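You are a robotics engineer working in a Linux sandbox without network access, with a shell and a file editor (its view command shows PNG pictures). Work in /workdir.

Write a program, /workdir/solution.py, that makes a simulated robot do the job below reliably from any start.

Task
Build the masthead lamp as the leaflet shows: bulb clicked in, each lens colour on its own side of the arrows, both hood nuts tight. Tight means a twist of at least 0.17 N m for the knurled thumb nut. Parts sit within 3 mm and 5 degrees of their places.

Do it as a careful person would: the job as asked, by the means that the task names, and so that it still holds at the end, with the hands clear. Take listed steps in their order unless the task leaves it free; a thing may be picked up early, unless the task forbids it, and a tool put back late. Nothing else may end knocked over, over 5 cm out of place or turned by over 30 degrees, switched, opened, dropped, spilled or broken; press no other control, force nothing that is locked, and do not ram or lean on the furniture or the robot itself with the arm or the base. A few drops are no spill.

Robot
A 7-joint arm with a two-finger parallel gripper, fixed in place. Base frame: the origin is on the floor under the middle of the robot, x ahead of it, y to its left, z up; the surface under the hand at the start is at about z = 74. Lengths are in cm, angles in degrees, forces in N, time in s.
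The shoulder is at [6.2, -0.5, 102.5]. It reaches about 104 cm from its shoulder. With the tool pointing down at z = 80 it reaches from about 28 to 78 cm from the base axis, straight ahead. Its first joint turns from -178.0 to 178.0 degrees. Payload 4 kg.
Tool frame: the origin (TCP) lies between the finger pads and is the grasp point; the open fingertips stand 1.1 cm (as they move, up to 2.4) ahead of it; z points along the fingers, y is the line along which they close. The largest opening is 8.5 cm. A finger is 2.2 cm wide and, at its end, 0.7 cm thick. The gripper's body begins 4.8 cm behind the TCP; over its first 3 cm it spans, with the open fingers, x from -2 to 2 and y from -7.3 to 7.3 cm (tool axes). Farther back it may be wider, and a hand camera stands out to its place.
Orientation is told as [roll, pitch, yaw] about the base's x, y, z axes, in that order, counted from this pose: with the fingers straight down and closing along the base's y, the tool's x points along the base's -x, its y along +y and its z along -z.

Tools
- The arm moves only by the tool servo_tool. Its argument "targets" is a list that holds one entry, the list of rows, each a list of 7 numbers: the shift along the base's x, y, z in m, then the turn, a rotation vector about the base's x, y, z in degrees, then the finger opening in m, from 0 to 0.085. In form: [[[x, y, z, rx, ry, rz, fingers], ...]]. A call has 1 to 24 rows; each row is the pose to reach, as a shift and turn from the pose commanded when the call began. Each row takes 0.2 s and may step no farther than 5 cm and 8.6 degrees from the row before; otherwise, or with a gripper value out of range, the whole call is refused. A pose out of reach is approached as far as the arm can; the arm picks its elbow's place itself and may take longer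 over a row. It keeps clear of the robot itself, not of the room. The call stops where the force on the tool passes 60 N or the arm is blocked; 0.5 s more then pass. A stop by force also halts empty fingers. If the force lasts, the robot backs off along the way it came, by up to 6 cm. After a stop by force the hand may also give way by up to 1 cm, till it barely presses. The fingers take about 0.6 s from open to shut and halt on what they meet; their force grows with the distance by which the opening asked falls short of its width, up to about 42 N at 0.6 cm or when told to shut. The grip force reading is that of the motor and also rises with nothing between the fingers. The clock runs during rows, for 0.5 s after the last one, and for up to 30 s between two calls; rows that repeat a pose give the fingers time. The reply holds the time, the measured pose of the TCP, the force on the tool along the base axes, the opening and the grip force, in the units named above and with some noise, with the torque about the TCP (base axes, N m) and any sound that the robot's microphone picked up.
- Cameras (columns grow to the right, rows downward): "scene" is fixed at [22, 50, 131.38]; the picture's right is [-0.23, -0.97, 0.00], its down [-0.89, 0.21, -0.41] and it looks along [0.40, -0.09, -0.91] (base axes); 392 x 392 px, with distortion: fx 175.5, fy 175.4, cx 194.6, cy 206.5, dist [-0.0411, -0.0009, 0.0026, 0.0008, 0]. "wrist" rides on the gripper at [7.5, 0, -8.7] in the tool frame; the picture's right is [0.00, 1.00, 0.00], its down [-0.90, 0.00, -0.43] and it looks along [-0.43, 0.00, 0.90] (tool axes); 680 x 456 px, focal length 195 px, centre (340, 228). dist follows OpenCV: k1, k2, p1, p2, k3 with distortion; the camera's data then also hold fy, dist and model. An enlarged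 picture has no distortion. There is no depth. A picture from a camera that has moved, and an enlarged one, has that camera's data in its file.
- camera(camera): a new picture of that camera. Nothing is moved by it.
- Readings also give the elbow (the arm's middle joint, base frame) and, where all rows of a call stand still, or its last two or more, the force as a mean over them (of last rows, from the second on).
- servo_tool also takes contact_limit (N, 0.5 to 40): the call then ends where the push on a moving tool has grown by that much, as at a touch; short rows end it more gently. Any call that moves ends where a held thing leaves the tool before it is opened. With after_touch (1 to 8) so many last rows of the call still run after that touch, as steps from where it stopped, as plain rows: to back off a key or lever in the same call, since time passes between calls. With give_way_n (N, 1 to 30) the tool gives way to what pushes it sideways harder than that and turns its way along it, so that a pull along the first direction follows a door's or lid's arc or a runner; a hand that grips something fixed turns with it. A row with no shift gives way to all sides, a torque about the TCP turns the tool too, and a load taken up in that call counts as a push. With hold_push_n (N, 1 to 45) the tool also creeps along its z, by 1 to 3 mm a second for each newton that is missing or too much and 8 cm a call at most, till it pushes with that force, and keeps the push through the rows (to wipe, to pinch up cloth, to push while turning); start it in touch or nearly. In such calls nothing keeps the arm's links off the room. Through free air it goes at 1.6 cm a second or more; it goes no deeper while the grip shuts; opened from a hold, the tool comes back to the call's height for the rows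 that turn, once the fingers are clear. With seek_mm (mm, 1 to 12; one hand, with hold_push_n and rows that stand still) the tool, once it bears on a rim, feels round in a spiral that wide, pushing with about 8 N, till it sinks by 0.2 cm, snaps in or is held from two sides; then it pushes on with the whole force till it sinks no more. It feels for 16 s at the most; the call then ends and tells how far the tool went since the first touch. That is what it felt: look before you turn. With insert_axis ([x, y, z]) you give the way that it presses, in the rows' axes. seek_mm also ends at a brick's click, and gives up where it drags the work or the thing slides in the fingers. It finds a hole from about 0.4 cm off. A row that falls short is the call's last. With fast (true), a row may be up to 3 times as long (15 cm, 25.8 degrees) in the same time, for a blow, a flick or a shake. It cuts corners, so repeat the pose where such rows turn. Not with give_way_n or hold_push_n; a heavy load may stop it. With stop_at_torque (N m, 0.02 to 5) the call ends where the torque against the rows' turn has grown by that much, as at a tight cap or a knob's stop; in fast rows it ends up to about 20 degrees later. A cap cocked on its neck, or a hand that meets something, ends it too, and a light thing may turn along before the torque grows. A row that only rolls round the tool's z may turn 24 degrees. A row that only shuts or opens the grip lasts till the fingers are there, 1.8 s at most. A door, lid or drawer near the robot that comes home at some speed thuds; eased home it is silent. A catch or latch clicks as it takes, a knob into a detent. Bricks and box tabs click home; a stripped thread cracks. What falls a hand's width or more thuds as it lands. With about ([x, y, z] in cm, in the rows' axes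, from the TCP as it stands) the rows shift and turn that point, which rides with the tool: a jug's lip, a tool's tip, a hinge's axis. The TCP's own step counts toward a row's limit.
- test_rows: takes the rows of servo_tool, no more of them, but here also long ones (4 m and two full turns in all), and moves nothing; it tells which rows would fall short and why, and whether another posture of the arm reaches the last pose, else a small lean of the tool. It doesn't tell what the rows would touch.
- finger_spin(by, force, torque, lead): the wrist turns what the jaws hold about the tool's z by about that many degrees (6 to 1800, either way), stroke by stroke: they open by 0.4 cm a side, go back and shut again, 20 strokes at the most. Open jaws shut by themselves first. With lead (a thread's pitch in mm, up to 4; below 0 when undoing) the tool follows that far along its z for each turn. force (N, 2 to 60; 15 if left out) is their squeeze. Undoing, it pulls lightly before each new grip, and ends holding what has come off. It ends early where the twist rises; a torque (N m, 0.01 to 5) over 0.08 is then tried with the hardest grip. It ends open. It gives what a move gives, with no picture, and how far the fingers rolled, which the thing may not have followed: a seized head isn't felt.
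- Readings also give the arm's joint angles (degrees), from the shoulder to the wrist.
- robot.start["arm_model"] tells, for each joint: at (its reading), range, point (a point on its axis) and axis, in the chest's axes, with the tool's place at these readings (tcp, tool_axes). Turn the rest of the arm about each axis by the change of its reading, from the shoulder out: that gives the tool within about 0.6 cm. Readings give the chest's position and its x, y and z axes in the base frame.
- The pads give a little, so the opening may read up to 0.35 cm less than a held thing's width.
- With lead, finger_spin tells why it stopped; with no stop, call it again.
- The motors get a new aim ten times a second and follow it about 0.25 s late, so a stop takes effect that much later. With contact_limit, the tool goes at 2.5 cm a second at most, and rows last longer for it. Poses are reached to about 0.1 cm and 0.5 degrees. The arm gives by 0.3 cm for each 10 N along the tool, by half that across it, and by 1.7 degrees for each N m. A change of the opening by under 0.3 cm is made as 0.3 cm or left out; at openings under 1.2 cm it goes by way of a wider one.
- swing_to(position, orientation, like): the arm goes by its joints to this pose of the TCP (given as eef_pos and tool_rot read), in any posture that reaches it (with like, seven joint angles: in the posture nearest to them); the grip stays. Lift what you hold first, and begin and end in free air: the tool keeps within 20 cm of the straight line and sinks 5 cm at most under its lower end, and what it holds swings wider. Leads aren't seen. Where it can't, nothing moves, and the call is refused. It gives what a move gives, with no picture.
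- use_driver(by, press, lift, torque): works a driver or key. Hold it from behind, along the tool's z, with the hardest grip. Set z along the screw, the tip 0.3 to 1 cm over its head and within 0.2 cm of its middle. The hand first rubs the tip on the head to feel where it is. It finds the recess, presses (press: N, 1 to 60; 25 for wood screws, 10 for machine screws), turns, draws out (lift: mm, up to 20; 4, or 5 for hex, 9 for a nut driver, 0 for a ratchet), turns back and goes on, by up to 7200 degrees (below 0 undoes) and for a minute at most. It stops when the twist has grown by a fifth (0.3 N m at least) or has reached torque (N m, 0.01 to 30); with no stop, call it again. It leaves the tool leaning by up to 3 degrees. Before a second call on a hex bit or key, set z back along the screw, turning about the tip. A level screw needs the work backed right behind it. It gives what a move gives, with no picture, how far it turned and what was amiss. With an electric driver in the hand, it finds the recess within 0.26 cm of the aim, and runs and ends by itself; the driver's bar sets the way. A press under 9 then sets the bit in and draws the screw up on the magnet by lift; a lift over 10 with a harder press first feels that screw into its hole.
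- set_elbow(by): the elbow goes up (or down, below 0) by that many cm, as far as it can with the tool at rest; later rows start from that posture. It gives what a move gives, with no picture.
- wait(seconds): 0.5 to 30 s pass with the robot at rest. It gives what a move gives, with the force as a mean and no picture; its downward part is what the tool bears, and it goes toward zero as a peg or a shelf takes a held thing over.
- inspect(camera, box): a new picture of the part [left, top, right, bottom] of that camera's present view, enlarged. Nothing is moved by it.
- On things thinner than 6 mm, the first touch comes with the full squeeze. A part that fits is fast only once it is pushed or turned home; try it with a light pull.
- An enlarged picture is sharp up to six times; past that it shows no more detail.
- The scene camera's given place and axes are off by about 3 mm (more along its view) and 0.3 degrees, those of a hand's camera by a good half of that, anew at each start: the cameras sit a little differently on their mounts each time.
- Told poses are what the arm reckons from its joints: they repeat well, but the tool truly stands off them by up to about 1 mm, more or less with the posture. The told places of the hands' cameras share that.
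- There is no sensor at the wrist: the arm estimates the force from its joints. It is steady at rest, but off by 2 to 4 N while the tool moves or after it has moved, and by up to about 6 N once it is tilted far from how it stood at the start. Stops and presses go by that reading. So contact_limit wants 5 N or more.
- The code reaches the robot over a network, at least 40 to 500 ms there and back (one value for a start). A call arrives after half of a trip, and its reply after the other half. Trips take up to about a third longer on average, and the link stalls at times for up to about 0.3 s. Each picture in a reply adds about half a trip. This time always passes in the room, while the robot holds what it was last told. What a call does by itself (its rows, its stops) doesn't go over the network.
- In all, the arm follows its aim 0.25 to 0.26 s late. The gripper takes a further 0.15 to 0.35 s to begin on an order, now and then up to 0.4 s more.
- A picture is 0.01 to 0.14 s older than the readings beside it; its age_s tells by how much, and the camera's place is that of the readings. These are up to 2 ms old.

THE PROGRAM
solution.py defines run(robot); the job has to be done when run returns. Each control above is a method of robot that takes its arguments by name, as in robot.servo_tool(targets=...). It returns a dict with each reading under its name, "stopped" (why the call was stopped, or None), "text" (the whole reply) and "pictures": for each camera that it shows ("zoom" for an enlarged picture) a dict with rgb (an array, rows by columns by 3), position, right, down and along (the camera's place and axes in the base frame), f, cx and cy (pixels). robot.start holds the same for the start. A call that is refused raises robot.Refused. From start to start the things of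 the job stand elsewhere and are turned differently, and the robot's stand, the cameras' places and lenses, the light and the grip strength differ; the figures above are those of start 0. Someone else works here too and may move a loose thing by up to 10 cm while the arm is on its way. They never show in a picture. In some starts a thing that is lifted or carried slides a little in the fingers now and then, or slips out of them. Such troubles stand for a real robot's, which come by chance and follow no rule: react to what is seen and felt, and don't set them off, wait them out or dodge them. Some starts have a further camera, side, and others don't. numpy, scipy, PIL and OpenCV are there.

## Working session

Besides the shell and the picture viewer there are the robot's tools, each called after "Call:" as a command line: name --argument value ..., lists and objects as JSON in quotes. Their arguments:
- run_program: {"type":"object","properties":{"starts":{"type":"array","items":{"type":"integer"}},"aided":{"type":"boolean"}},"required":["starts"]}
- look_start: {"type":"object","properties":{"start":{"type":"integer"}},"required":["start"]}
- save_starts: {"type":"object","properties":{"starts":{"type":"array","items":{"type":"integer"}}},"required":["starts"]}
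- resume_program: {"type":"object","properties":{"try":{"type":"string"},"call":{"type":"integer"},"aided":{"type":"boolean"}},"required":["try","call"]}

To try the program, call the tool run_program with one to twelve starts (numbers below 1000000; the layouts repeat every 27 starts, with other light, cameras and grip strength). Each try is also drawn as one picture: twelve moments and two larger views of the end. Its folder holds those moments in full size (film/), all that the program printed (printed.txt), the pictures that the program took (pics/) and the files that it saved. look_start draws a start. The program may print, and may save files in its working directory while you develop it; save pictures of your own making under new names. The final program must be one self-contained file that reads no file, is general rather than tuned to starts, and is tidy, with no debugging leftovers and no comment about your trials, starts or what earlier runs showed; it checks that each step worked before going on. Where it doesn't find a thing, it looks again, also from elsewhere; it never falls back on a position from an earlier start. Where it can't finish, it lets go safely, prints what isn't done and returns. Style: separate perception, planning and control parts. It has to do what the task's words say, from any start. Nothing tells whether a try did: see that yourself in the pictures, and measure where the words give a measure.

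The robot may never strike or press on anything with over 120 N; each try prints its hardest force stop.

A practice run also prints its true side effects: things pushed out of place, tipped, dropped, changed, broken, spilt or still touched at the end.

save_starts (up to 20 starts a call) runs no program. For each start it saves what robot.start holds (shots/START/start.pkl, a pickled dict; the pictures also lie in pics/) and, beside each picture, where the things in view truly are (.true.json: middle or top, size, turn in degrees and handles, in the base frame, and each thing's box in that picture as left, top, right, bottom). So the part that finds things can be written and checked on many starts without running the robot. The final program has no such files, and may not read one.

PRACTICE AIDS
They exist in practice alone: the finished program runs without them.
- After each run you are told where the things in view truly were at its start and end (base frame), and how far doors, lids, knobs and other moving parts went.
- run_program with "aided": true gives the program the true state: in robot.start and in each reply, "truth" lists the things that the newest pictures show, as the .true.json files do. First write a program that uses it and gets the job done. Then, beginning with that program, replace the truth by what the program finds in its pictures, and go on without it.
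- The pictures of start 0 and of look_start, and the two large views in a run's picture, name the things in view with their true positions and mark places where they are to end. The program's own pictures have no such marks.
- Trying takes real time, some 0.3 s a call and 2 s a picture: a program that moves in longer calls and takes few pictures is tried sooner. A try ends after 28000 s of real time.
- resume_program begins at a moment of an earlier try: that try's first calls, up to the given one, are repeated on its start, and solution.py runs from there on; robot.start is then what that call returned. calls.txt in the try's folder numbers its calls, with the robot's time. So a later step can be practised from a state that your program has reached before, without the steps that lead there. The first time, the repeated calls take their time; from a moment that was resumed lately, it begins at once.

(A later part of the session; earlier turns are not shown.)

```bash
cd /workdir && cat src/30_perception.py
```

```text
# ----------------------------------------------------------------------------
# Perception
# ----------------------------------------------------------------------------

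Fit = collections.namedtuple("Fit", "pose support count")
Matches = collections.namedtuple("Matches", "points pixels normals weights scale")

TOLD_MOUNT = Pose([7.5, 0.0, -8.7], turn(Y, -25.48) @ turn(Z, 90))
ON_BOARD = np.array([0.5, 0.5, 0.0, 0.0, 0.0, 8.0])
ANYHOW = np.array([0.3, 0.3, 0.3, 3.0, 3.0, 3.0])
IN_FINGERS = np.array([0.4, 0.08, 0.4, 1.5, 4.0, 4.0])
MIN_SUPPORT = 0.55
COARSE, FINE = (0.8, 0.5, 0.3, 0.15), (0.4, 0.25, 0.12, 0.07)


def camera_pose(picture):
    axes = np.array([picture["right"], picture["down"], picture["along"]]).T
    return Pose(picture["position"], Rotation.from_matrix(axes).as_matrix())


def sample(image, pixels):
    pixels = np.atleast_3d(pixels).astype(np.float32)
    return cv2.remap(image, pixels[..., 0], pixels[..., 1], cv2.INTER_LINEAR, borderMode=cv2.BORDER_REPLICATE)


def solve(residuals, start, sigmas, scale):
    """Robust least squares; each unknown is drawn to zero by its sigma, and held there where that is 0."""
    x = start.copy()
    free = np.flatnonzero(sigmas)
    for _ in range(3):
        errors, weights = residuals(x)
        slopes = np.stack([(residuals(x + 1e-3 * np.eye(len(x))[i])[0] - errors) / 1e-3 for i in free], axis=1)
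        weights = weights / (scale * (1 + (errors / scale) ** 2)) ** 2
        prior = 1 / sigmas[free] ** 2
        x[free] -= np.linalg.solve(slopes.T @ (slopes * weights[:, None]) + np.diag(prior),
                                   slopes.T @ (weights * errors) + prior * x[free])
    return x


class View:
    """A picture of the hand camera, with the tool's pose and the camera's mount on the tool."""

    def __init__(self, picture, mount, opening):
        self.tool = camera_pose(picture) @ TOLD_MOUNT.inverse()
        self.camera = self.tool @ mount
        self.opening = round(opening, 1)
        self.focal = picture["f"]
        self.centre = np.array([picture["cx"], picture["cy"]]) - 0.5
        self.rgb = np.asarray(picture["rgb"])
        self.size = np.array(self.rgb.shape[1::-1])
        self.image = cv2.GaussianBlur(self.rgb.astype(np.float32), (0, 0), 1.0)
        slopes = np.linalg.norm(self.image[::3, 1:] - self.image[::3, :-1], axis=2)
        self.grain = max(1.0, float(np.median(slopes)))

    def project(self, points, camera=None):
        local = (camera or self.camera).local(points)
        return self.centre + self.focal * local[..., :2] / np.maximum(local[..., 2:], 0.1)

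    def scale(self, point):
        """Pixels to a centimetre at a point."""
        return self.focal / max(self.camera.local(point)[2], 1.0)

    def sees(self, points, blockers=(), hand=True):
        pixels = self.project(points)
        seen = ((pixels > 3) & (pixels < self.size - 4)).all(axis=1)
        eye = self.camera.p
        if hand:
            seen &= ~sight_blocker(self.opening).hides(self.tool.local(points), self.tool.local(eye), 0.08)
        for shape, pose in blockers:
            ends = self.project(pose.apply(shape.corners))
            near = seen & ((pixels > ends.min(axis=0)) & (pixels < ends.max(axis=0))).all(axis=1)
            if near.any():
                seen[near] = ~shape.hides(pose.local(points[near]), pose.local(eye))
        return seen

    def match(self, shape, pose, reach, blockers=(), hand=True):
        """For each visible edge point of the shape, the picture's nearest strong edge within reach (cm)."""
        edges = shape.edges(pose.local(self.camera.p))
        edges = edges[self.sees(pose.apply(edges[:, :3]), [(shape, pose), *blockers], hand)]
        scale = self.scale(pose.apply(shape.middle))
        if not len(edges):
            return Matches(np.zeros((0, 3)), np.zeros((0, 2)), np.zeros((0, 2)), np.zeros(0), scale)
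        pixels = self.project(pose.apply(edges[:, :3]))
        along = unit(self.project(pose.apply(edges[:, :3] + 0.01 * edges[:, 3:])) - pixels + 1e-9)
        normals = along @ [[0, 1], [-1, 0]]
        span = max(2.0, reach * scale)
        steps = np.arange(-int(span) - 2, int(span) + 2.1, 0.5)
        track = pixels[:, None] + steps[:, None] * normals[:, None]
        profile = sum(sample(self.image, track + k * along[:, None]) for k in (-2, 0, 2)) / 3
        slope = np.linalg.norm(profile[:, 2:] - profile[:, :-2], axis=2) / self.grain
        before, here, after = slope[:, :-2], slope[:, 1:-1], slope[:, 2:]
        steps = steps[2:-2]
        strength = here / (here + 4.0) * ((here >= before) & (here > after) & (here > 2.0))
        best = (strength * np.exp(-(steps / span) ** 2)).argmax(axis=1)
        at = (np.arange(len(best)), best)
        offsets = steps[best] + 0.25 * (before[at] - after[at]) / np.minimum(before[at] - 2 * here[at] + after[at], -1e-6)
        offsets = np.where(strength[at] > 0, offsets, 0.0)
        return Matches(edges[:, :3], pixels + offsets[:, None] * normals, normals, strength[at], scale)

    def misfit(self, matches, pose, camera=None):
        """Distances in cm between the shape's edges and the picture's."""
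        pixels = self.project(pose.apply(matches.points), camera)
        return ((pixels - matches.pixels) * matches.normals).sum(axis=1) / matches.scale

    def mask(self, known):
        """One for each pixel that shows neither the hand nor one of the known things."""
        mask = np.ones(self.rgb.shape[:2], np.float32)
        for shape, pose in [(sight_blocker(self.opening), self.tool), *known]:
            for piece in shape.pieces:
                pixels = np.clip(self.project(pose.apply(piece)), -20000, 20000)
                cv2.fillConvexPoly(mask, cv2.convexHull(pixels.round().astype(np.int32)), 0.0)
        return cv2.erode(mask, np.ones((5, 5)))

    def colour(self, points, blockers=()):
        points = points[self.sees(points, blockers)]
        return sample(self.image, self.project(points)[None])[0] if len(points) else np.zeros((0, 3))


def judge(shape, pose, views, blockers=(), hand=True):
    """The share of the shape's visible edge points that lie on an edge of the pictures."""
    hits = []
    for view in views:
        matches = view.match(shape, pose, 0.08, blockers, hand)
        tolerance = max(0.05, 0.9 / matches.scale)
        hits.append(np.minimum(matches.weights / 0.6, 1) * np.exp(-(view.misfit(matches, pose) / tolerance) ** 2 / 2))
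    hits = np.concatenate(hits)
    return Fit(pose, float(hits.sum() / (len(hits) + 5)), len(hits))


def refine(shape, pose, views, sigmas, blockers=(), reaches=FINE, axes=np.eye(3), pivot=None, step=np.zeros(6), hand=True):
    """Fit a shape to the pictures' edges. The sigmas (cm, degrees) say how free it is along and about the axes."""
    pivot = pose.apply(shape.middle) if pivot is None else pivot

    def placed(x):
        return pose.nudged(np.r_[axes @ x[:3], axes @ x[3:]], pivot)

    def residuals(x):
        trial = placed(x)
        return (np.concatenate([view.misfit(m, trial) for view, m in zip(views, matches)]),
                np.concatenate([m.weights for m in matches]))

    for reach in reaches:
        matches = [view.match(shape, placed(step), reach, blockers, hand) for view in views]
        step = solve(residuals, np.array(step, float), np.asarray(sigmas, float), reach / 2)
    return judge(shape, placed(step), views, blockers, hand)


def search(shape, pose, views, sigmas, spreads, **options):
    """The best of several fits that begin at steps spread along and about the axes."""
    steps = itertools.product(*[(0.0, -spread, spread) if spread else (0.0,) for spread in spreads])
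    return max((refine(shape, pose, views, sigmas, step=step, **options) for step in steps), key=lambda fit: fit.support)


def calibrate(lamp, views, pad_views, mount):
    """The camera's true mount and the lamp's pose, from pictures of the lamp and of the finger pads."""
    sigmas = np.array([1, 1, 1, 0, 0, 2, 0.3, 0.3, 0.3, 0.2, 0.2, 0.2])
    loose, spreads = [1, 1, 0.5, 0, 0, 1], [0.6, 0.6, 0, 0, 0, 0]
    lamps = [search(LAMP, lamp, [view], loose, spreads).pose for view in views]
    tools = [search(pads_shape(view.opening), view.tool, [view], loose, spreads, hand=False).pose for view in pad_views]

    def residuals(x):
        pose, trial = lamp.nudged(x[:6]), mount.nudged(x[6:])
        errors = [view.misfit(m, pose, view.tool @ trial) for view, m in zip(views, on_lamp)]
        errors += [view.misfit(m, view.tool, view.tool @ trial) for view, m in zip(pad_views, on_pads)]
        return np.concatenate(errors), np.concatenate([m.weights for m in on_lamp] + [2 * m.weights for m in on_pads])

    step = np.zeros(12)
    for scale in (1.0, 0.1, 0.04, 0.03):
        on_lamp = [view.match(LAMP, pose, 0.08) for view, pose in zip(views, lamps)]
        on_pads = [view.match(pads_shape(view.opening), pose, 0.08, hand=False) for view, pose in zip(pad_views, tools)]
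        step = solve(residuals, step, sigmas, scale)
        lamps, tools = [lamp.nudged(step[:6])] * len(views), [view.tool for view in pad_views]
        for view in views + pad_views:
            view.camera = view.tool @ mount.nudged(step[6:])
    return mount.nudged(step[6:]), judge(LAMP, lamps[0], views)


class EdgeMap:
    """Edge directions of several pictures, laid onto level planes over a patch of a frame's x-y plane."""

    def __init__(self, views, frame, low, high, cell, known=(), hints=None):
        self.views, self.frame, self.cell = views, frame, cell
        self.masks = [view.mask(known) for view in views]
        self.hints = hints or self.masks
        self.low = np.asarray(low, float)
        self.shape = tuple(np.ceil((np.asarray(high) - low) / cell).astype(int))
        self.border = int(11.0 / cell)
        self.layers = {}

    def layer(self, height):
        """Cosine and sine of twice the edge direction, scaled by the edge's strength."""
        level = round(height / self.cell)
        if level not in self.layers:
            xs, ys = (low + self.cell / 2 * (np.arange(2 * (n + 2 * self.border)) - 2 * self.border)
                      for low, n in zip(self.low, self.shape))
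            points = self.frame.apply(np.stack(np.broadcast_arrays(xs[:, None], ys, level * self.cell), axis=-1))
            total, count = 0.0, 0.0
            for view, mask, hint in zip(self.views, self.masks, self.hints):
                pixels = view.project(points)
                seen = sample(mask, pixels) * ((pixels > 1) & (pixels < view.size - 2)).all(axis=-1)
                blur = max(0.3, 0.2 * self.cell * view.scale(points[len(xs) // 2, len(ys) // 2]))
                flat = sample(cv2.GaussianBlur(view.rgb, (0, 0), blur), pixels).astype(np.float32)
                slope = cv2.Sobel(flat, -1, 0, 1) + 1j * cv2.Sobel(flat, -1, 1, 0)
                field = -(slope ** 2).sum(axis=2)
                total = total + seen * sample(hint, pixels) * field / (np.abs(field) + 70.0 ** 2)
                count = count + seen
            total = total / np.maximum(count, 1.0) ** 0.75
            smooth = cv2.GaussianBlur(np.dstack([total.real, total.imag]).astype(np.float32), (0, 0), 0.8)[::2, ::2]
            self.layers[level] = np.ascontiguousarray(smooth.transpose(2, 0, 1))
        return self.layers[level]

    def find(self, shape, rest, yaws, count):
        """The likeliest poses of a shape that lies as in its pose of rest, turned by one of the yaws."""
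        above = rest.local([0.0, 0.0, 1e4])
        edges = shape.edges(above)
        edges = edges[~shape.hides(edges[:, :3], above) & (np.abs(edges[:, 3:] @ rest.R[2]) < 0.7)]
        edges = edges[::1 + len(edges) // 160]
        weights = 1 / (np.abs(edges[:, 3:] @ edges[:, 3:].T) ** 8).sum(axis=1)
        scores = np.zeros((len(yaws), *self.shape), np.float32)
        for score, yaw in zip(scores, yaws):
            pose = Pose(R=turn(Z, yaw)) @ rest
            tangents = edges[:, 3:] @ pose.R.T
            twice = 2 * np.arctan2(tangents[:, 1], tangents[:, 0])
            factors = np.float32([weights * np.cos(twice), weights * np.sin(twice)]).T
            for point, (cosine, sine) in zip(pose.apply(edges[:, :3]), factors):
                i, j = np.round(point[:2] / self.cell).astype(int) + self.border
                patch = self.layer(point[2])[:, i:i + self.shape[0], j:j + self.shape[1]]
                score += cosine * patch[0] + sine * patch[1]
        poses = []
        for _ in range(count):
            k, i, j = np.unravel_index(scores.argmax(), scores.shape)
            poses.append(self.frame @ Pose([*(self.low + self.cell * np.array([i, j])), 0], turn(Z, yaws[k])) @ rest)
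            near = int(1.2 / self.cell)
            alike = np.abs(wrap(np.asarray(yaws) - yaws[k])) < 35
            scores[alike, max(i - near, 0):i + near + 1, max(j - near, 0):j + near + 1] = -np.inf
        return poses


def is_red(r, g, b):
    return r > 1.6 * np.maximum(g, b)


def is_green(r, g, b):
    return g > 1.45 * r


def is_white(r, g, b):
    return (np.minimum(g, b) > 1.08) & (r < 1.2 * b)


def is_yellow(r, g, b):
    return (g > 1.2 * b) & (r > g) & (r < 1.6 * g)


def board_colour(views, lamp):
    grid = np.stack(np.meshgrid(*np.linspace(BOARD_LOW + 2, BOARD_HIGH - 2, 40).T, [0.0]), axis=-1).reshape(-1, 3)
    return np.median(np.vstack([view.colour(lamp.apply(grid), [(LAMP, lamp)]) for view in views]), axis=0)


def find_lamp(view, frame):
    """The lamp base in a wide picture, ahead of a frame that lies at about the board's height."""
    guesses = EdgeMap([view], frame, [10, -50], [80, 50], 0.5).find(LAMP, Pose(), np.arange(0, 360, 7.5), 8)
    fits = [refine(LAMP, guess, [view], [1, 1, 0.5, 0, 0, 8], reaches=COARSE) for guess in guesses]
    fits = [fit for fit in fits if fit.count > 280 and fit.support > 0.65]
    return max(fits, key=lambda fit: fit.support).pose if fits else None


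def find_part(part, views, frame, low, high, cell, known, grey):
    """The best fit of a part that rests on a patch of the frame's x-y plane, clear of the known things."""
    hints = []
    for view in views:
        size = 2 * int(part.margin * view.scale(frame.apply([*np.add(low, high) / 2, 0]))) + 3
        tinted = part.tint(*np.moveaxis(view.image / grey, 2, 0)).astype(np.float32)
        hints.append(cv2.dilate(tinted * view.mask(known), np.ones((size, size))))
    edge_map = EdgeMap(views, frame, low, high, cell, known, hints)
    fits = [refine(part.shape, guess, views, ON_BOARD, known)
            for rest in part.rests for guess in edge_map.find(part.shape, rest, part.yaws, 8)]
    for fit in sorted(fits, key=lambda fit: -fit.support):
        if fit.count < 30 or fit.support < MIN_SUPPORT - 0.1 or gap(part.shape, fit.pose, known) < -0.3:
            continue
        fit = search(part.shape, fit.pose, views, ON_BOARD, [0.35, 0.35, 0, 0, 0, 4], blockers=known, reaches=FINE[1:])
        skin = fit.pose.apply(part.shape.skin)
        colours = np.vstack([view.colour(skin, [(part.shape, fit.pose), *known]) for view in views])
        if fit.support > MIN_SUPPORT and len(colours) and part.tint(*(colours / grey).T).mean() > 0.08:
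            return fit
    return None


def find_in_fingers(shape, grip, view):
    """The fit of a held part that may have slid since it sat in the tool's frame as grip says."""
    options = dict(axes=view.tool.R, pivot=view.tool.apply(Z * 1.5))
    fits = [search(shape, view.tool @ grip, [view], IN_FINGERS, [0.4, 0, 0.4, 0, 0, 3], **options)]
    if fits[0].support < 0.7:
        fits.append(search(shape, view.tool @ grip, [view], 2.5 * IN_FINGERS, [0.8, 0, 0.8, 0, 10, 7], **options))
    return max(fits, key=lambda fit: fit.support)


def has_moved(shape, pose, view, blockers):
    """Whether a thing is missing from a place that the picture shows."""
    fit = refine(shape, pose, [view], ON_BOARD / 4, blockers, reaches=FINE[1:])
    return fit.count > 35 and fit.support < 0.35
```

```bash
cd /workdir && cat src/40_planning.py src/50_control.py
```

```text
# ----------------------------------------------------------------------------
# Planning
# ----------------------------------------------------------------------------

JOINTS_LOW = np.array([-168, -100, -1, 16, -110, 14, -164])
JOINTS_HIGH = np.array([168, 110, 1, 142, 110, 112, 164])
JOINT_STEPS = np.array([3.0, 3.0, 3.0, 4.0, 5.0, 5.0, 7.0])


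def tool_axes(yaw, tilt=0.0):
    """Fingers down with the camera towards the heading yaw; a tilt swings the fingertips that way too."""
    return turn(Z, yaw + 180) @ turn(Y, tilt) @ TOOL_DOWN


class Kinematics:
    """The arm's model, kept to postures with the elbow up."""

    def __init__(self, start):
        model = start["arm_model"]
        chest = Pose(start["chest position"], Rotation.from_matrix(np.transpose(start["chest axes"])).as_matrix())
        self.angles = np.array(model["at"], float)
        self.points, self.axes = chest.apply(model["point"]), unit(model["axis"]) @ chest.R.T
        self.tool = chest @ Pose(model["tcp"], Rotation.from_matrix(np.transpose(model["tool_axes"])).as_matrix())

    def chain(self, angles):
        """The tool's pose, and a point and the axis of each joint."""
        turns = Rotation.from_rotvec(self.axes * (angles - self.angles)[:, None], degrees=True).as_matrix()
        link, points, axes = Pose(), [], []
        for point, axis, rot in zip(self.points, self.axes, turns):
            points.append(link.apply(point))
            axes.append(link.R @ axis)
            link = link @ Pose(point - rot @ point, rot)
        return link @ self.tool, np.array(points), np.array(axes)

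    def outward(self, point):
        """The heading of a point from the arm's first axis."""
        return heading(point - self.points[0])

    def posture(self, pose):
        """Joint angles for a pose of the tool, and whether they reach it well within their ranges."""
        outward = self.outward(pose.p)
        angles = np.array([outward, 30, 0, 80, 0, 70, wrap(heading(pose.R[:, 0]) - outward)], float)
        free = [0, 1, 3, 4, 5, 6]
        for _ in range(30):
            tool, points, axes = self.chain(angles)
            error = np.r_[pose.p - tool.p, 30 * np.radians(turn_vector(pose.R @ tool.R.T))]
            if np.abs(error).max() < 0.02:
                angles[6] = wrap(angles[6])
                return angles, bool(np.all((angles > JOINTS_LOW) & (angles < JOINTS_HIGH)))
            slopes = np.vstack([np.cross(axes, tool.p - points).T, 30 * axes.T])[:, free]
            step = np.degrees(np.linalg.solve(slopes.T @ slopes + 0.5 * np.eye(6), slopes.T @ error))
            angles[free] += step * min(1.0, 25 / np.abs(step).max())
        return angles, False

    def reaches(self, pose):
        return self.posture(pose)[1]

    def within_reach(self, pose):
        """The pose, shifted along its bearing from the arm as little as the arm's reach calls for."""
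        bearing = polar(1.0, self.outward(pose.p))
        trials = (pose.shifted(bearing * shift) for shift in sorted(range(-24, 13, 2), key=abs))
        return next((trial for trial in trials if self.reaches(trial)), pose)

    def between(self, start, goal):
        """Poses from start to goal along which all joints turn evenly."""
        first, last = self.posture(start)[0], self.posture(goal)[0]
        count = int(np.abs((last - first) / JOINT_STEPS).max()) + 1
        return [self.chain(first + (last - first) * i / count)[0] for i in range(1, count)] + [goal]


Grasp = collections.namedtuple("Grasp", "tool width opening cost")

BULB_LYING = Pose([-BULB_LENGTH / 2, 0, BULB_RADIUS + 0.03], turn(Y, 90))
LENS_STANDING = Pose([-LENS_INNER, 0, 0])
ALL_YAWS = np.arange(0, 360, 15)


def pinch(at, yaw, tilt, floor, width, room, cost=0.0, rest=Pose()):
    """A grasp of a resting part: the pads close on a point, with their lowest corner at the height floor."""
    axes, lean = tool_axes(yaw, tilt), np.radians(abs(tilt))
    back = (floor + fingertip(width) * np.cos(lean) + PAD_HALF_WIDTH * np.sin(lean) - at[2]) / np.cos(lean)
    return Grasp(rest.inverse() @ Pose(at - axes[:, 2] * back, axes), width, width + room, cost + abs(tilt) / 12)


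def lens_grasps():
    return [pinch(polar(4.2, along, LENS_HEIGHT - 1.2), along + side, tilt, LENS_HEIGHT - 2.5, 0.8, 1.6, abs(along) / 12)
            for along in (0, -12, 12, -24, 24, -34, 34) for side in (90, -90) for tilt in (0, -10, 10, -20, 20, -30, 30)]


def hood_grasps():
    return [pinch(Z * 2.3, yaw, tilt, 1.45, 2 * KNOB_RADIUS, 1.6) for yaw in ALL_YAWS for tilt in (0, -12, 12, -24, 24)]


def nut_grasps(tilts):
    return [pinch(Z * 1.0, yaw, tilt, 0.2, 2.45, 1.4) for yaw in ALL_YAWS for tilt in tilts]


def upright_bulb_grasps():
    return [pinch(Z * 3.2, yaw, 0, 2.1, 2 * BULB_RADIUS, 1.3) for yaw in ALL_YAWS]


def leaning_bulb_grasps():
    """Grasps of the lying bulb that lean over its top, so that the hand can stand it up; the camera sees its side."""
    return [pinch([0.8, 0, BULB_RADIUS], 180, lean, 0.15, 2 * BULB_RADIUS, room, abs(lean - 45) / 5 - lean / 12 + cost, BULB_LYING)
            for lean in (45, 37, 53) for room, cost in ((1.4, 0), (0.8, 1))]


def lying_bulb_grasps():
    across = [pinch([0.7, 0, BULB_RADIUS], yaw, tilt, 0.15 + lift, 2 * BULB_RADIUS, room, 2 * lift + 1.4 - room, BULB_LYING)
              for yaw in (0, 180) for tilt in (0, -15, 15, -30, 30) for room in (1.4, 0.8) for lift in (0, 0.4)]
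    lengthwise = [pinch([0, 0, BULB_RADIUS], yaw, tilt, 0.55, BULB_LENGTH, 1.2, 3, BULB_LYING)
                  for yaw in (90, -90) for tilt in (0, -15, 15)]
    return across + lengthwise


def any_yaw(pose):
    return [pose @ Pose(R=turn(Z, yaw)) for yaw in ALL_YAWS]


class Part:
    """A loose part: how it looks, lies and is taken, and where it was last seen."""

    def __init__(self, name, shape, tint, rests, grasps, margin=0.5, yaws=np.arange(0, 360, 7.5)):
        self.name, self.shape, self.tint, self.rests, self.grasps = name, shape, tint, rests, grasps
        self.margin, self.yaws = margin, yaws
        self.pose = self.seat = None
        self.fitted = False

    @property
    def upright(self):
        return self.pose.R[2, 2] > 0.9


class Bench:
    """What stands where, and the hand's ways among it."""

    def __init__(self, model, lamp, parts):
        self.model, self.lamp, self.parts = model, lamp, parts
        self.ring = lamp @ Pose(RING_AT)

    def things(self, *without):
        fixed = [(LAMP, self.lamp), (FITTINGS, self.lamp), (RING, self.ring)]
        return fixed + [(part.shape, part.pose) for part in self.parts if part.pose and part not in without]

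    def on_board(self, part):
        return self.lamp.local(part.pose.apply(part.shape.corners))[:, 2].min() < 0.3

    def cleared(self, tool, opening, load=np.zeros((0, 3))):
        """The tool's pose, raised until the hand and its load (points in the tool's frame) pass over everything."""
        x, y, z = self.lamp.local(tool.apply(np.vstack([hand_shape(opening).corners, load]))).T
        floor = np.interp(np.hypot(x, y), [11, 18], [POST_TOP + HOOD_HEIGHT + 1.5, LENS_HEIGHT + 1.5])
        return tool.raised(max(0.0, (floor - z).max()))

    def strain(self, tool, grasp, part):
        """How awkward it is to hold the part with the tool at this pose; infinite where it cannot be done."""
        hand = hand_shape(grasp.opening)
        if self.lamp.local(tool.apply(hand.corners))[:, 2].min() < 0.05:
            return np.inf
        angles, reached = self.model.posture(tool)
        if not reached or not self.model.reaches(self.cleared(tool, grasp.opening, grasp.tool.local(part.shape.corners))):
            return np.inf
        room = min(gap(hand, tool, self.things(part), 1.0), gap(LEAFLET_ROOM, self.lamp, [(hand, tool)], 1.0))
        return np.inf if room < 0.12 else 5 * (1.0 - room) + (angles[6] / 150) ** 4

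    def best_goal(self, part, grasp, goals):
        return min(((self.strain(goal @ grasp.tool, grasp, part), goal) for goal in goals), key=lambda pair: pair[0])

    def choose(self, part, pose, grasps, goals):
        """The grasp and goal that bring the part from the pose to one of the goals most easily, or None."""
        least, best = np.inf, None
        for grasp in sorted(grasps, key=lambda grasp: grasp.cost):
            if grasp.cost > least - 0.2:
                break
            cost = grasp.cost + self.strain(pose @ grasp.tool, grasp, part)
            if cost < least - 0.2:
                strain, goal = self.best_goal(part, grasp, goals)
                if cost + strain < least:
                    least, best = cost + strain, (grasp, goal)
        return best

    def free_spots(self, part, near):
        """Points of the board with room around them and within easy reach, the nearest first."""
        grid = self.lamp.apply([[x, y, 0] for x in range(-8, 16, 3) for y in range(-33, 34, 3)])
        reach = np.linalg.norm((grid - self.model.points[0])[:, :2], axis=1)
        grid = grid[(reach > 36) & (reach < 62)]
        taken = np.vstack([pose.apply(shape.skin[::7]) for shape, pose in self.things(part)])
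        room = np.array([np.linalg.norm((taken - spot)[:, :2], axis=1).min() for spot in grid]) - part.shape.radius
        cost = np.linalg.norm(grid - near, axis=1) + 8 * np.maximum(0, 5 - room)
        return [grid[i] for i in np.argsort(cost) if room[i] > 0.8]

    def detour(self, part, grasps, goals):
        """A grasp and a place on the board from which one of the grasps leads to one of the goals, or None."""
        middle = part.pose.apply(part.shape.middle)
        for spot in self.free_spots(part, middle)[:12]:
            for yaw in sorted(range(-180, 180, 45), key=abs):
                place = part.pose.nudged(np.r_[(spot - middle) * [1, 1, 0], 0, 0, yaw], middle)
                place = place.raised(self.lamp.p[2] - place.apply(part.shape.corners)[:, 2].min())
                plan = self.choose(part, part.pose, part.grasps, [place])
                if plan and self.choose(part, place, grasps, goals):
                    return plan
        return None
# ----------------------------------------------------------------------------
# Control
# ----------------------------------------------------------------------------

WIDE_OPEN = 8.5


class Mishap(Exception):
    """A step did not work out."""


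def straight(start, goal, step=4.0):
    """Poses along a straight line, each within one row's step of the one before."""
    shift, spin = goal.p - start.p, turn_vector(goal.R @ start.R.T)
    count = int(max(np.linalg.norm(shift) / step, np.linalg.norm(spin) / 8.0)) + 1
    return [start.nudged(np.r_[shift, spin] * i / count) for i in range(1, count + 1)]


class Arm:
    """Moves the tool and the fingers, and keeps track of what was last commanded."""

    def __init__(self, robot):
        self.robot = robot
        self.model = Kinematics(robot.start)
        self.reading = robot.start
        self.aim = self.pose
        self.opening = WIDE_OPEN

    @property
    def pose(self):
        rot = Rotation.from_euler("xyz", self.reading["tool_rot"], degrees=True).as_matrix()
        return Pose(self.reading["eef_pos"], rot @ TOOL_DOWN)

    @property
    def width(self):
        return self.reading["grip_width"]

    def near(self, goal, distance=0.5, angle=2.0):
        pose = self.pose
        return np.linalg.norm(goal.p - pose.p) < distance and np.linalg.norm(turn_vector(goal.R @ pose.R.T)) < angle

    def follow(self, poses, **options):
        """Runs through the poses row by row; False if the robot stopped short."""
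        while poses:
            rows = []
            for pose in poses[:24]:
                spin = turn_vector(pose.R @ self.aim.R.T)
                if rows and (np.linalg.norm(spin) > 150 or np.linalg.norm(spin - rows[-1][3:6]) > 8.5):
                    break
                rows.append(np.r_[(pose.p - self.aim.p) / 100, spin, self.opening / 100])
            self.reading = self.robot.servo_tool(targets=[np.array(rows).tolist()], **options)
            self.aim, poses = poses[len(rows) - 1], poses[len(rows):]
            if self.reading["stopped"] or not self.near(self.aim, 2.0, 6.0):
                self.aim = self.pose
                if "left the tool" in str(self.reading["stopped"]):
                    raise Mishap("the part slipped out of the fingers")
                return False
        return True

    def move(self, *goals, step=4.0, **options):
        """Goes through the goals along straight lines."""
        poses = [pose for a, b in zip((self.aim, *goals), goals) for pose in straight(a, b, step)]
        return self.follow(poses, **options)

    def go(self, *goals, step=4.0):
        """Moves through free air and makes sure that the tool arrives."""
        arrived = self.move(*goals, step=step)
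        if arrived and not self.near(goals[-1], 0.3, 1.2):
            self.rest()
            self.aim = self.pose
            arrived = self.move(goals[-1], step=1.0)
        if not arrived or not self.near(goals[-1]):
            raise Mishap("the hand did not get where it was sent")

    def heard(self, *sounds):
        return any(sound in str(self.reading.get("heard", "")) for sound in sounds)

    def set_fingers(self, opening):
        self.opening = opening
        self.follow([self.aim] * 2)

    def swing(self, goal):
        """Goes by the joints to the goal, into the posture with the elbow up."""
        orientation = Rotation.from_matrix(goal.R @ TOOL_DOWN).as_euler("xyz", degrees=True)
        try:
            self.robot.swing_to(position=goal.p.tolist(), orientation=orientation.tolist(),
                                like=self.model.posture(goal)[0].tolist())
        except self.robot.Refused:
            return False
        self.rest()
        self.aim = goal if self.near(goal) else self.pose
        return self.near(goal)

    def spin(self, degrees, torque):
        """Turns a nut; returns how far the fingers rolled and whether the twist reached the torque."""
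        self.reading = self.robot.finger_spin(by=degrees, force=15, torque=torque, lead=float(np.sign(degrees)) * 10 * PITCH)
        self.aim, self.opening = self.pose, round(self.width, 1)
        return self.reading["fingers rolled"], "torque asked" in str(self.reading["stopped"])

    def lift_elbow(self):
        if abs(self.reading["joint angles"][2]) > 40:
            self.reading = self.robot.set_elbow(by=15)

    def rest(self, seconds=0.5):
        self.reading = self.robot.wait(seconds=seconds)


class Camera:
    """Takes the hand camera's pictures."""

    def __init__(self, arm):
        self.arm = arm
        self.mount = TOLD_MOUNT
        self.whole = self.view(arm.robot.start["pictures"]["wrist"])

    def view(self, picture):
        return View(picture, self.mount, max(self.arm.width, 0.0))

    def wide(self):
        return self.view(self.arm.robot.camera(camera="wrist")["pictures"]["wrist"])

    def zoom(self, points):
        """An enlarged picture that holds the points."""
        size = self.whole.size
        pixels = np.clip(self.whole.project(points, self.arm.pose @ self.mount), 0, size)
        low, high = pixels.min(axis=0), pixels.max(axis=0)
        half = size / 2 * np.clip(((high - low) / size).max(), 1 / 6, 1)
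        middle = np.clip((low + high) / 2, half, size - half)
        window = np.r_[middle - half, middle + half].round().astype(int).tolist()
        return self.view(self.arm.robot.inspect(camera="wrist", box=window)["pictures"]["zoom"])
```

```bash
cd /workdir && cat src/60_job.py
```

```text
# ----------------------------------------------------------------------------
# The job
# ----------------------------------------------------------------------------

TABLE_HEIGHT = 74.0
TOUCH = 7
TIGHTENING, LEAST_TIGHTENING = 0.3, 0.22


class Builder:
    def __init__(self, robot):
        self.arm = Arm(robot)
        self.model = self.arm.model
        self.camera = Camera(self.arm)
        self.hood = Part("hood", HOOD, is_yellow, [Pose()], hood_grasps())
        self.red = Part("red lens", SIDE_LENS, is_red, [LENS_STANDING], lens_grasps())
        self.green = Part("green lens", SIDE_LENS, is_green, [LENS_STANDING], lens_grasps())
        self.white = Part("white lens", STERN_LENS, is_white, [LENS_STANDING], lens_grasps(), margin=1.5)
        self.bulb = Part("bulb", BULB, is_yellow, [BULB_LYING, Pose()], lying_bulb_grasps(), margin=2.2)
        self.nuts = [Part("nut", NUT, is_yellow, [Pose()], nut_grasps((0, -12, 12, -24, 24)), yaws=[0]) for _ in range(2)]
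        self.parts = [self.hood, self.red, self.green, self.white, self.bulb, *self.nuts]
        self.bench = self.grey = None
        self.held = self.grasp = self.grip = self.taken_from = None

    # Getting about

    def cleared(self, tool):
        load = self.grip.apply(self.held.shape.corners) if self.held else np.zeros((0, 3))
        return self.bench.cleared(tool, self.arm.opening, load)

    def rise(self):
        """Draws the hand straight up until it is clear of everything."""
        clear = self.cleared(self.arm.aim)
        if clear.p[2] > self.arm.aim.p[2] + 0.3:
            self.arm.go(clear, step=1.0)

    def travel(self, goal):
        """Takes the hand and what it holds to the goal, or as far down over it as clears everything."""
        self.rise()
        self.arm.go(*map(self.cleared, self.model.between(self.arm.aim, self.cleared(goal))))
        self.arm.lift_elbow()

    def look_at(self, shape, pose, margin):
        view = self.camera.zoom(pose.apply(shape.bounds(margin)))
        self.arm.aim = view.tool
        return view

    # Finding things

    def find_bench(self):
        foot = self.model.points[0] * [1, 1, 0]
        ahead = self.model.outward(self.arm.pose.p)
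        height = TABLE_HEIGHT + 38
        self.arm.move(self.arm.aim.raised(max(0.0, height - self.arm.aim.p[2])), Pose(foot + polar(46, ahead, height), self.arm.aim.R))
        for bearing in ahead + np.array([0, -35, 35, -70, 70]):
            lookouts = (Pose(foot + polar(reach, bearing, height), tool_axes(bearing + yaw, 8)) for yaw in (0, 25, -25) for reach in (46, 52))
            if any(self.arm.swing(lookout) for lookout in lookouts):
                lamp = find_lamp(self.camera.wide(), Pose(foot + Z * (TABLE_HEIGHT + BOARD_THICKNESS), turn(Z, bearing)))
                if lamp:
                    self.bench = Bench(self.model, lamp, self.parts)
                    return self.calibrate_camera()
        raise Mishap("the lamp base was not found")

    def calibrate_camera(self):
        lamp, views, pad_views = self.bench.lamp, [], []
        outward = self.model.outward(lamp.p)
        for yaw, opening in ((-120, WIDE_OPEN), (-40, 2.5), (40, 6.0), (120, WIDE_OPEN)):
            self.travel(self.model.within_reach(Pose(lamp.p + Z * 20, tool_axes(outward + yaw))))
            views.append(self.look_at(LAMP, lamp, 0))
            if opening < WIDE_OPEN:
                self.arm.set_fingers(opening)
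                pad_views.append(self.look_at(pads_shape(opening), self.arm.aim, 0.6))
                self.arm.opening = WIDE_OPEN
        mount, fit = calibrate(lamp, views, pad_views, self.camera.mount)
        if fit.support < 0.6:
            raise Mishap("the camera's pictures of the lamp base do not agree")
        self.camera.mount = mount
        self.bench = Bench(self.model, fit.pose, self.parts)

    def survey(self):
        """Looks over the whole board for the parts that are still loose."""
        lamp, views = self.bench.lamp, []
        self.rise()
        self.arm.opening = WIDE_OPEN
        for y in np.array([-22, 0, 22]) * (1 if lamp.local(self.arm.aim.p)[1] < 0 else -1):
            self.travel(self.model.within_reach(Pose(lamp.apply([8, y, 31]), tool_axes(heading(-lamp.R[:, 0])))))
            patch = box([BOARD_LOW[0], max(1.3 * y - 26, -42), 0], [BOARD_HIGH[0], min(1.3 * y + 26, 42), LENS_HEIGHT])
            views.append(self.camera.zoom(lamp.apply(patch)))
        self.grey = board_colour(views, lamp)
        loose = [part for part in self.parts if not part.fitted]
        for part in loose:
            part.pose = None
        for part in loose:
            fit = find_part(part, views, lamp, BOARD_LOW, BOARD_HIGH, 0.25, self.bench.things(), self.grey)
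            part.pose = fit and fit.pose

    def seek(self, part):
        """Looks for a part on the board and, if it was on its way there, on the lamp."""
        self.survey()
        if not part.pose and part.seat:
            self.travel(self.model.within_reach(Pose(part.seat.p, self.arm.aim.R)))
            part.pose = self.seen_near(part, part.seat, (0.0, 0.7, 1.4, 2.1))
        if not part.pose:
            raise Mishap(f"the {part.name} was not found")

    def seen_near(self, part, pose, heights=(0.0,)):
        """Where a close look shows a part that should be about at a pose, or that much higher; else None."""
        view = self.look_at(part.shape, pose, 0.8 + max(heights) / 2)
        fits = [search(part.shape, pose.raised(height), [view], ANYHOW, [0, 0, 0.35, 0, 0, 0], blockers=self.bench.things(part))
                for height in heights]
        fit = max(fits, key=lambda fit: fit.support)
        return fit.pose if fit.support > MIN_SUPPORT - 0.05 else None

    def still_there(self, part):
        """Takes a close look at a loose part; False if it is not about where it was seen last."""
        before = part.pose
        if self.bench.on_board(part):
            view = self.look_at(part.shape, before, 1.5)
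            frame = Pose([*before.apply(part.shape.middle)[:2], self.bench.lamp.p[2]], self.bench.lamp.R)
            fit = find_part(part, [view], frame, [-3, -3], [3, 3], 0.2, self.bench.things(part), self.grey)
            part.pose = fit and fit.pose
        else:
            part.pose = self.seen_near(part, before)
        if part.pose and part.shape in (NUT, BULB) and angle_between(part.pose.R[:, 2], before.R[:, 2]) < 1:
            part.pose = Pose(part.pose.p, before.R)
        return bool(part.pose) and part.shape.apart(part.pose, before) < 0.7

    def neighbours_moved(self, part):
        """Whether one of the loose parts around a part has left its place."""
        near = [other for other in self.parts if other is not part and other.pose and not other.fitted
                and np.linalg.norm(other.pose.p - part.pose.p) < 22]
        view = self.camera.wide() if near else None
        return any(has_moved(other.shape, other.pose, view, self.bench.things(other)) for other in near)

    # Taking and leaving parts

    def take(self, part, grasp):
        """Closes the fingers on a part from the place above it."""
        arm = self.arm
        goal = part.pose @ grasp.tool
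        if not (arm.move(goal.raised(arm.aim.p[2] - goal.p[2])) and arm.move(goal, step=0.5, contact_limit=TOUCH)):
            raise Mishap(f"the fingers met something on their way to the {part.name}")
        view = self.look_at(part.shape, part.pose, 0.8)
        if has_moved(part.shape, part.pose, view, self.bench.things(part)):
            raise Mishap(f"the {part.name} is not between the fingers")
        self.held, self.grasp, self.grip = part, grasp, view.tool.inverse() @ part.pose
        self.taken_from, part.pose = part.pose, None
        arm.set_fingers(0.0)
        self.feel_grip()

    def fetch(self, part, grasps, goals):
        """Picks a part up so that it can be brought to one of the goals, and returns that goal."""
        wary = 2
        for _ in range(8):
            if not part.pose:
                self.seek(part)
            direct = self.bench.choose(part, part.pose, grasps, goals)
            plan = direct or self.bench.detour(part, grasps, goals)
            if not plan:
                raise Mishap(f"there is no way to take the {part.name}")
            grasp, goal = plan
            self.rise()
            self.arm.opening = grasp.opening
            self.travel(part.pose @ grasp.tool)
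            if not self.still_there(part):
                continue
            if wary and self.neighbours_moved(part):
                wary, part.pose = wary - 1, None
                continue
            self.take(part, grasp)
            if direct:
                return goal
            self.set_down(goal)
        raise Mishap(f"the {part.name} could not be taken")

    def holding(self):
        return self.held is not None and abs(self.arm.width - self.grasp.width + 0.1) < 0.4

    def feel_grip(self):
        if not self.holding():
            raise Mishap(f"the fingers do not hold the {self.held.name}")

    def check_grip(self):
        """Looks how the part sits in the fingers now; False if the picture does not tell."""
        self.feel_grip()
        view = self.look_at(self.held.shape, self.arm.pose @ self.grip, 0.8)
        fit = find_in_fingers(self.held.shape, self.grip, view)
        if fit.support > MIN_SUPPORT:
            self.grip = view.tool.inverse() @ fit.pose
        return fit.support > MIN_SUPPORT

    def bring(self, pose):
        """Brings the held part to a pose in free air; False if it is not sure to be there."""
        self.travel(pose @ self.grip.inverse())
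        seen = self.check_grip()
        goal = pose @ self.grip.inverse()
        self.arm.move(goal.raised(max(0.0, self.arm.aim.p[2] - goal.p[2])), step=1.0)
        return self.arm.move(goal, step=0.5, contact_limit=TOUCH) and seen

    def feel_towards(self, pose, beyond=0.0):
        """Moves the held part to a pose, or so much lower, until it touches; returns how far above the pose it stays."""
        goal = pose @ self.grip.inverse()
        self.arm.move(goal.raised(-beyond), step=0.3, contact_limit=TOUCH)
        self.feel_grip()
        return self.arm.pose.p[2] - goal.p[2]

    def release(self):
        part, self.held = self.held, None
        part.pose = self.arm.pose @ self.grip
        self.arm.set_fingers(self.grasp.opening)
        self.rise()

    def set_down(self, place):
        part = self.held
        self.bring(place.raised(2.0))
        self.feel_towards(place, 1.0)
        self.release()
        part.pose = place

    def refit(self, shape, pose):
        """The motion that takes a fixed thing to where the hand camera sees it from here."""
        view = self.look_at(shape, pose, 0.5 if shape is RING else -1)
        blockers = [thing for thing in self.bench.things() if thing[0] is not shape] + [(self.held.shape, view.tool @ self.grip)]
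        return refine(shape, pose, [view], [0.06, 0.06, 0, 0, 0, 0.15], blockers, reaches=FINE[1:]).pose @ pose.inverse()

    def insert(self, seat, fixture, way, slack):
        """Leads the held part to its seat in a fixture, by way of offsets in the seat's frame."""
        self.held.seat = seat
        for _ in range(3):
            if not self.bring(seat @ Pose(way[0])):
                raise Mishap(f"the {self.held.name} does not sit well in the fingers")
            aim = self.refit(*fixture) @ seat
            if all(self.feel_towards(aim @ Pose(offset)) < 0.2 for offset in way[1:]) and self.feel_towards(aim, 0.3) < slack:
                return
        raise Mishap(f"the {self.held.name} did not go into its place")

    def confirm(self, part, tolerance=0.45):
        """Makes sure by sight that a part which has been let go sits in its seat."""
        part.pose = self.seen_near(part, part.seat)
        if not part.pose or part.shape.apart(part.pose, part.seat) > tolerance:
            raise Mishap(f"the {part.name} does not sit in its place")
        part.pose, part.fitted = part.seat, True

    def recover(self):
        """Puts down what is held and draws the hand clear."""
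        self.arm.rest()
        self.arm.aim = self.arm.pose
        if self.holding():
            self.set_down(self.taken_from)
        elif self.held:
            self.held = None
            self.arm.set_fingers(min(self.arm.width + 1.0, WIDE_OPEN))
        if self.bench:
            self.rise()

    # The steps of the leaflet

    def get_ready(self):
        self.find_bench()
        self.survey()

    def fit_bulb(self):
        bulb = self.bulb
        if not bulb.pose:
            self.seek(bulb)
        if not bulb.upright:
            stand = self.fetch(bulb, leaning_bulb_grasps(), any_yaw(self.bench.ring))
            self.insert(stand, (RING, self.bench.ring), [Z * (RING_HEIGHT + 1.5), Z * (RING_HEIGHT + 0.4)], 0.4)
            self.release()
            bulb.pose = stand
        seat = self.fetch(bulb, upright_bulb_grasps(), any_yaw(self.bench.lamp.raised(BULB_SEAT)))
        depth = SOCKET_TOP - BULB_SEAT
        self.insert(seat, (LAMP, self.bench.lamp), [Z * (depth + 2.0), Z * (depth + 0.4)], 0.45)
        self.release()
        self.confirm(bulb, 0.9)

    def click_bulb_in(self):
        """Presses on the bulb with the shut fingers, harder and harder until it clicks."""
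        arm, bulb = self.arm, self.bulb
        arm.set_fingers(0.0)
        top = Pose(bulb.pose.p + Z * (BULB_LENGTH + fingertip(0.0)), tool_axes(heading(arm.aim.R[:, 0])))
        arm.go(top.raised(1.0), step=1.0)
        arm.move(top.raised(-0.5), step=0.25, contact_limit=TOUCH)
        clicked = arm.heard("snap", "click")
        while not clicked and arm.reading["ft_force"][2] < 51 and arm.pose.p[2] > top.p[2] - 0.8 and arm.move(arm.aim.raised(-0.2)):
            clicked = arm.heard("snap", "click")
        arm.move(top.raised(3.0), step=1.0)
        if not clicked:
            raise Mishap("the bulb did not click in")

    def fit_lens(self, lens, angle):
        seat = self.fetch(lens, lens.grasps, [self.bench.lamp @ Pose(Z * LENS_SEAT, turn(Z, angle))])
        over_posts, over_lip = Z * (POST_TOP - LENS_SEAT + 0.8), Z * (GROOVE_LIP - LENS_SEAT + 0.4)
        self.insert(seat, (LAMP, self.bench.lamp), [over_posts + X * 0.4, over_lip + X * 0.4, over_lip], 0.25)
        self.release()
        self.confirm(lens)

    def fit_hood(self):
        seat = self.fetch(self.hood, self.hood.grasps, [self.bench.lamp.raised(POST_TOP)])
        depth = STUD_TOP - POST_TOP
        self.insert(seat, (LAMP, self.bench.lamp), [Z * (depth + 0.8), Z * (depth + 0.3)], 0.28)
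        self.release()
        self.confirm(self.hood)

    def start_nut(self, nut, angle):
        seat = self.fetch(nut, nut_grasps([0]), any_yaw(self.bench.lamp @ Pose(polar(STUD_CIRCLE, angle, THREAD_START))))
        depth = STUD_TOP - THREAD_START
        self.insert(seat, (LAMP, self.bench.lamp), [Z * (depth + 1.2), Z * (depth + 0.4)], 0.35)
        self.held = None
        self.arm.spin(360, TIGHTENING)
        self.confirm(nut)

    def tighten(self, nut):
        """Turns a nut down until it lies on the hood and a fresh twist at the full torque no longer moves it."""
        arm, lamp = self.arm, self.bench.lamp
        torque, idle = TIGHTENING, 0
        for _ in range(12):
            height = max(nut.pose.p[2] + 0.3, lamp.p[2] + NUT_SEAT + 0.65) + fingertip(2 * NUT_RADIUS)
            goal = Pose([*nut.pose.p[:2], height], tool_axes(heading(arm.aim.R[:, 0])))
            arm.opening = 2 * NUT_RADIUS + 1.1
            arm.go(goal.raised(max(0.0, arm.aim.p[2] - height)), goal, step=0.5)
            rolled, firm = arm.spin(720, torque)
            nut.pose = self.seen_near(nut, nut.pose.raised(-PITCH * rolled / 720)) or nut.pose.raised(-PITCH * rolled / 360)
            down = lamp.local(nut.pose.p)[2] < NUT_SEAT + 0.2
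            if down and firm and rolled < 20:
                return
            idle += down and not firm
            if idle > 1:
                torque = LEAST_TIGHTENING
            if firm and not down and rolled < 20:
                arm.spin(-180, 2 * TIGHTENING)
        raise Mishap("the nut did not come tight")

    def steps(self):
        step = functools.partial
        return [("find the lamp and its parts", self.get_ready),
                ("put the bulb in", self.fit_bulb),
                ("click the bulb home", self.click_bulb_in),
                ("fit the red lens", step(self.fit_lens, self.red, 56.25)),
                ("fit the green lens", step(self.fit_lens, self.green, -56.25)),
                ("fit the white lens", step(self.fit_lens, self.white, 180)),
                ("fit the hood", self.fit_hood),
                ("start the left nut", step(self.start_nut, self.nuts[0], POST_ANGLES[1])),
                ("tighten the left nut", step(self.tighten, self.nuts[0])),
                ("start the right nut", step(self.start_nut, self.nuts[1], POST_ANGLES[2])),
                ("tighten the right nut", step(self.tighten, self.nuts[1]))]

    def attempt(self, action):
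        """Whether an action went through without a mishap."""
        try:
            action()
            return True
        except (Mishap, self.arm.robot.Refused) as trouble:
            print(f"Trouble: {trouble}.")
            return False

    def persist(self, action):
        """Tries a step several times, with the hand cleared after each mishap."""
        for _ in range(6):
            if self.attempt(action):
                return True
            if not any(self.attempt(self.recover) for _ in range(3)):
                break
        return False

    def withdraw(self):
        if self.held:
            self.arm.move(self.arm.aim.raised(-20), step=0.5, contact_limit=TOUCH)
            self.release()
        if self.bench:
            self.arm.go(self.cleared(self.arm.aim).raised(5), step=1.0)

    def build(self):
        """Works through the steps in their order; returns the names of those that are not done."""
        steps = self.steps()
        while steps and self.persist(steps[0][1]):
            steps.pop(0)
        self.attempt(self.withdraw)
        return [name for name, _ in steps]


def run(robot):
    undone = Builder(robot).build()
    print("Not done: " + "; ".join(undone) + "." if undone else "The lamp is built.")
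```

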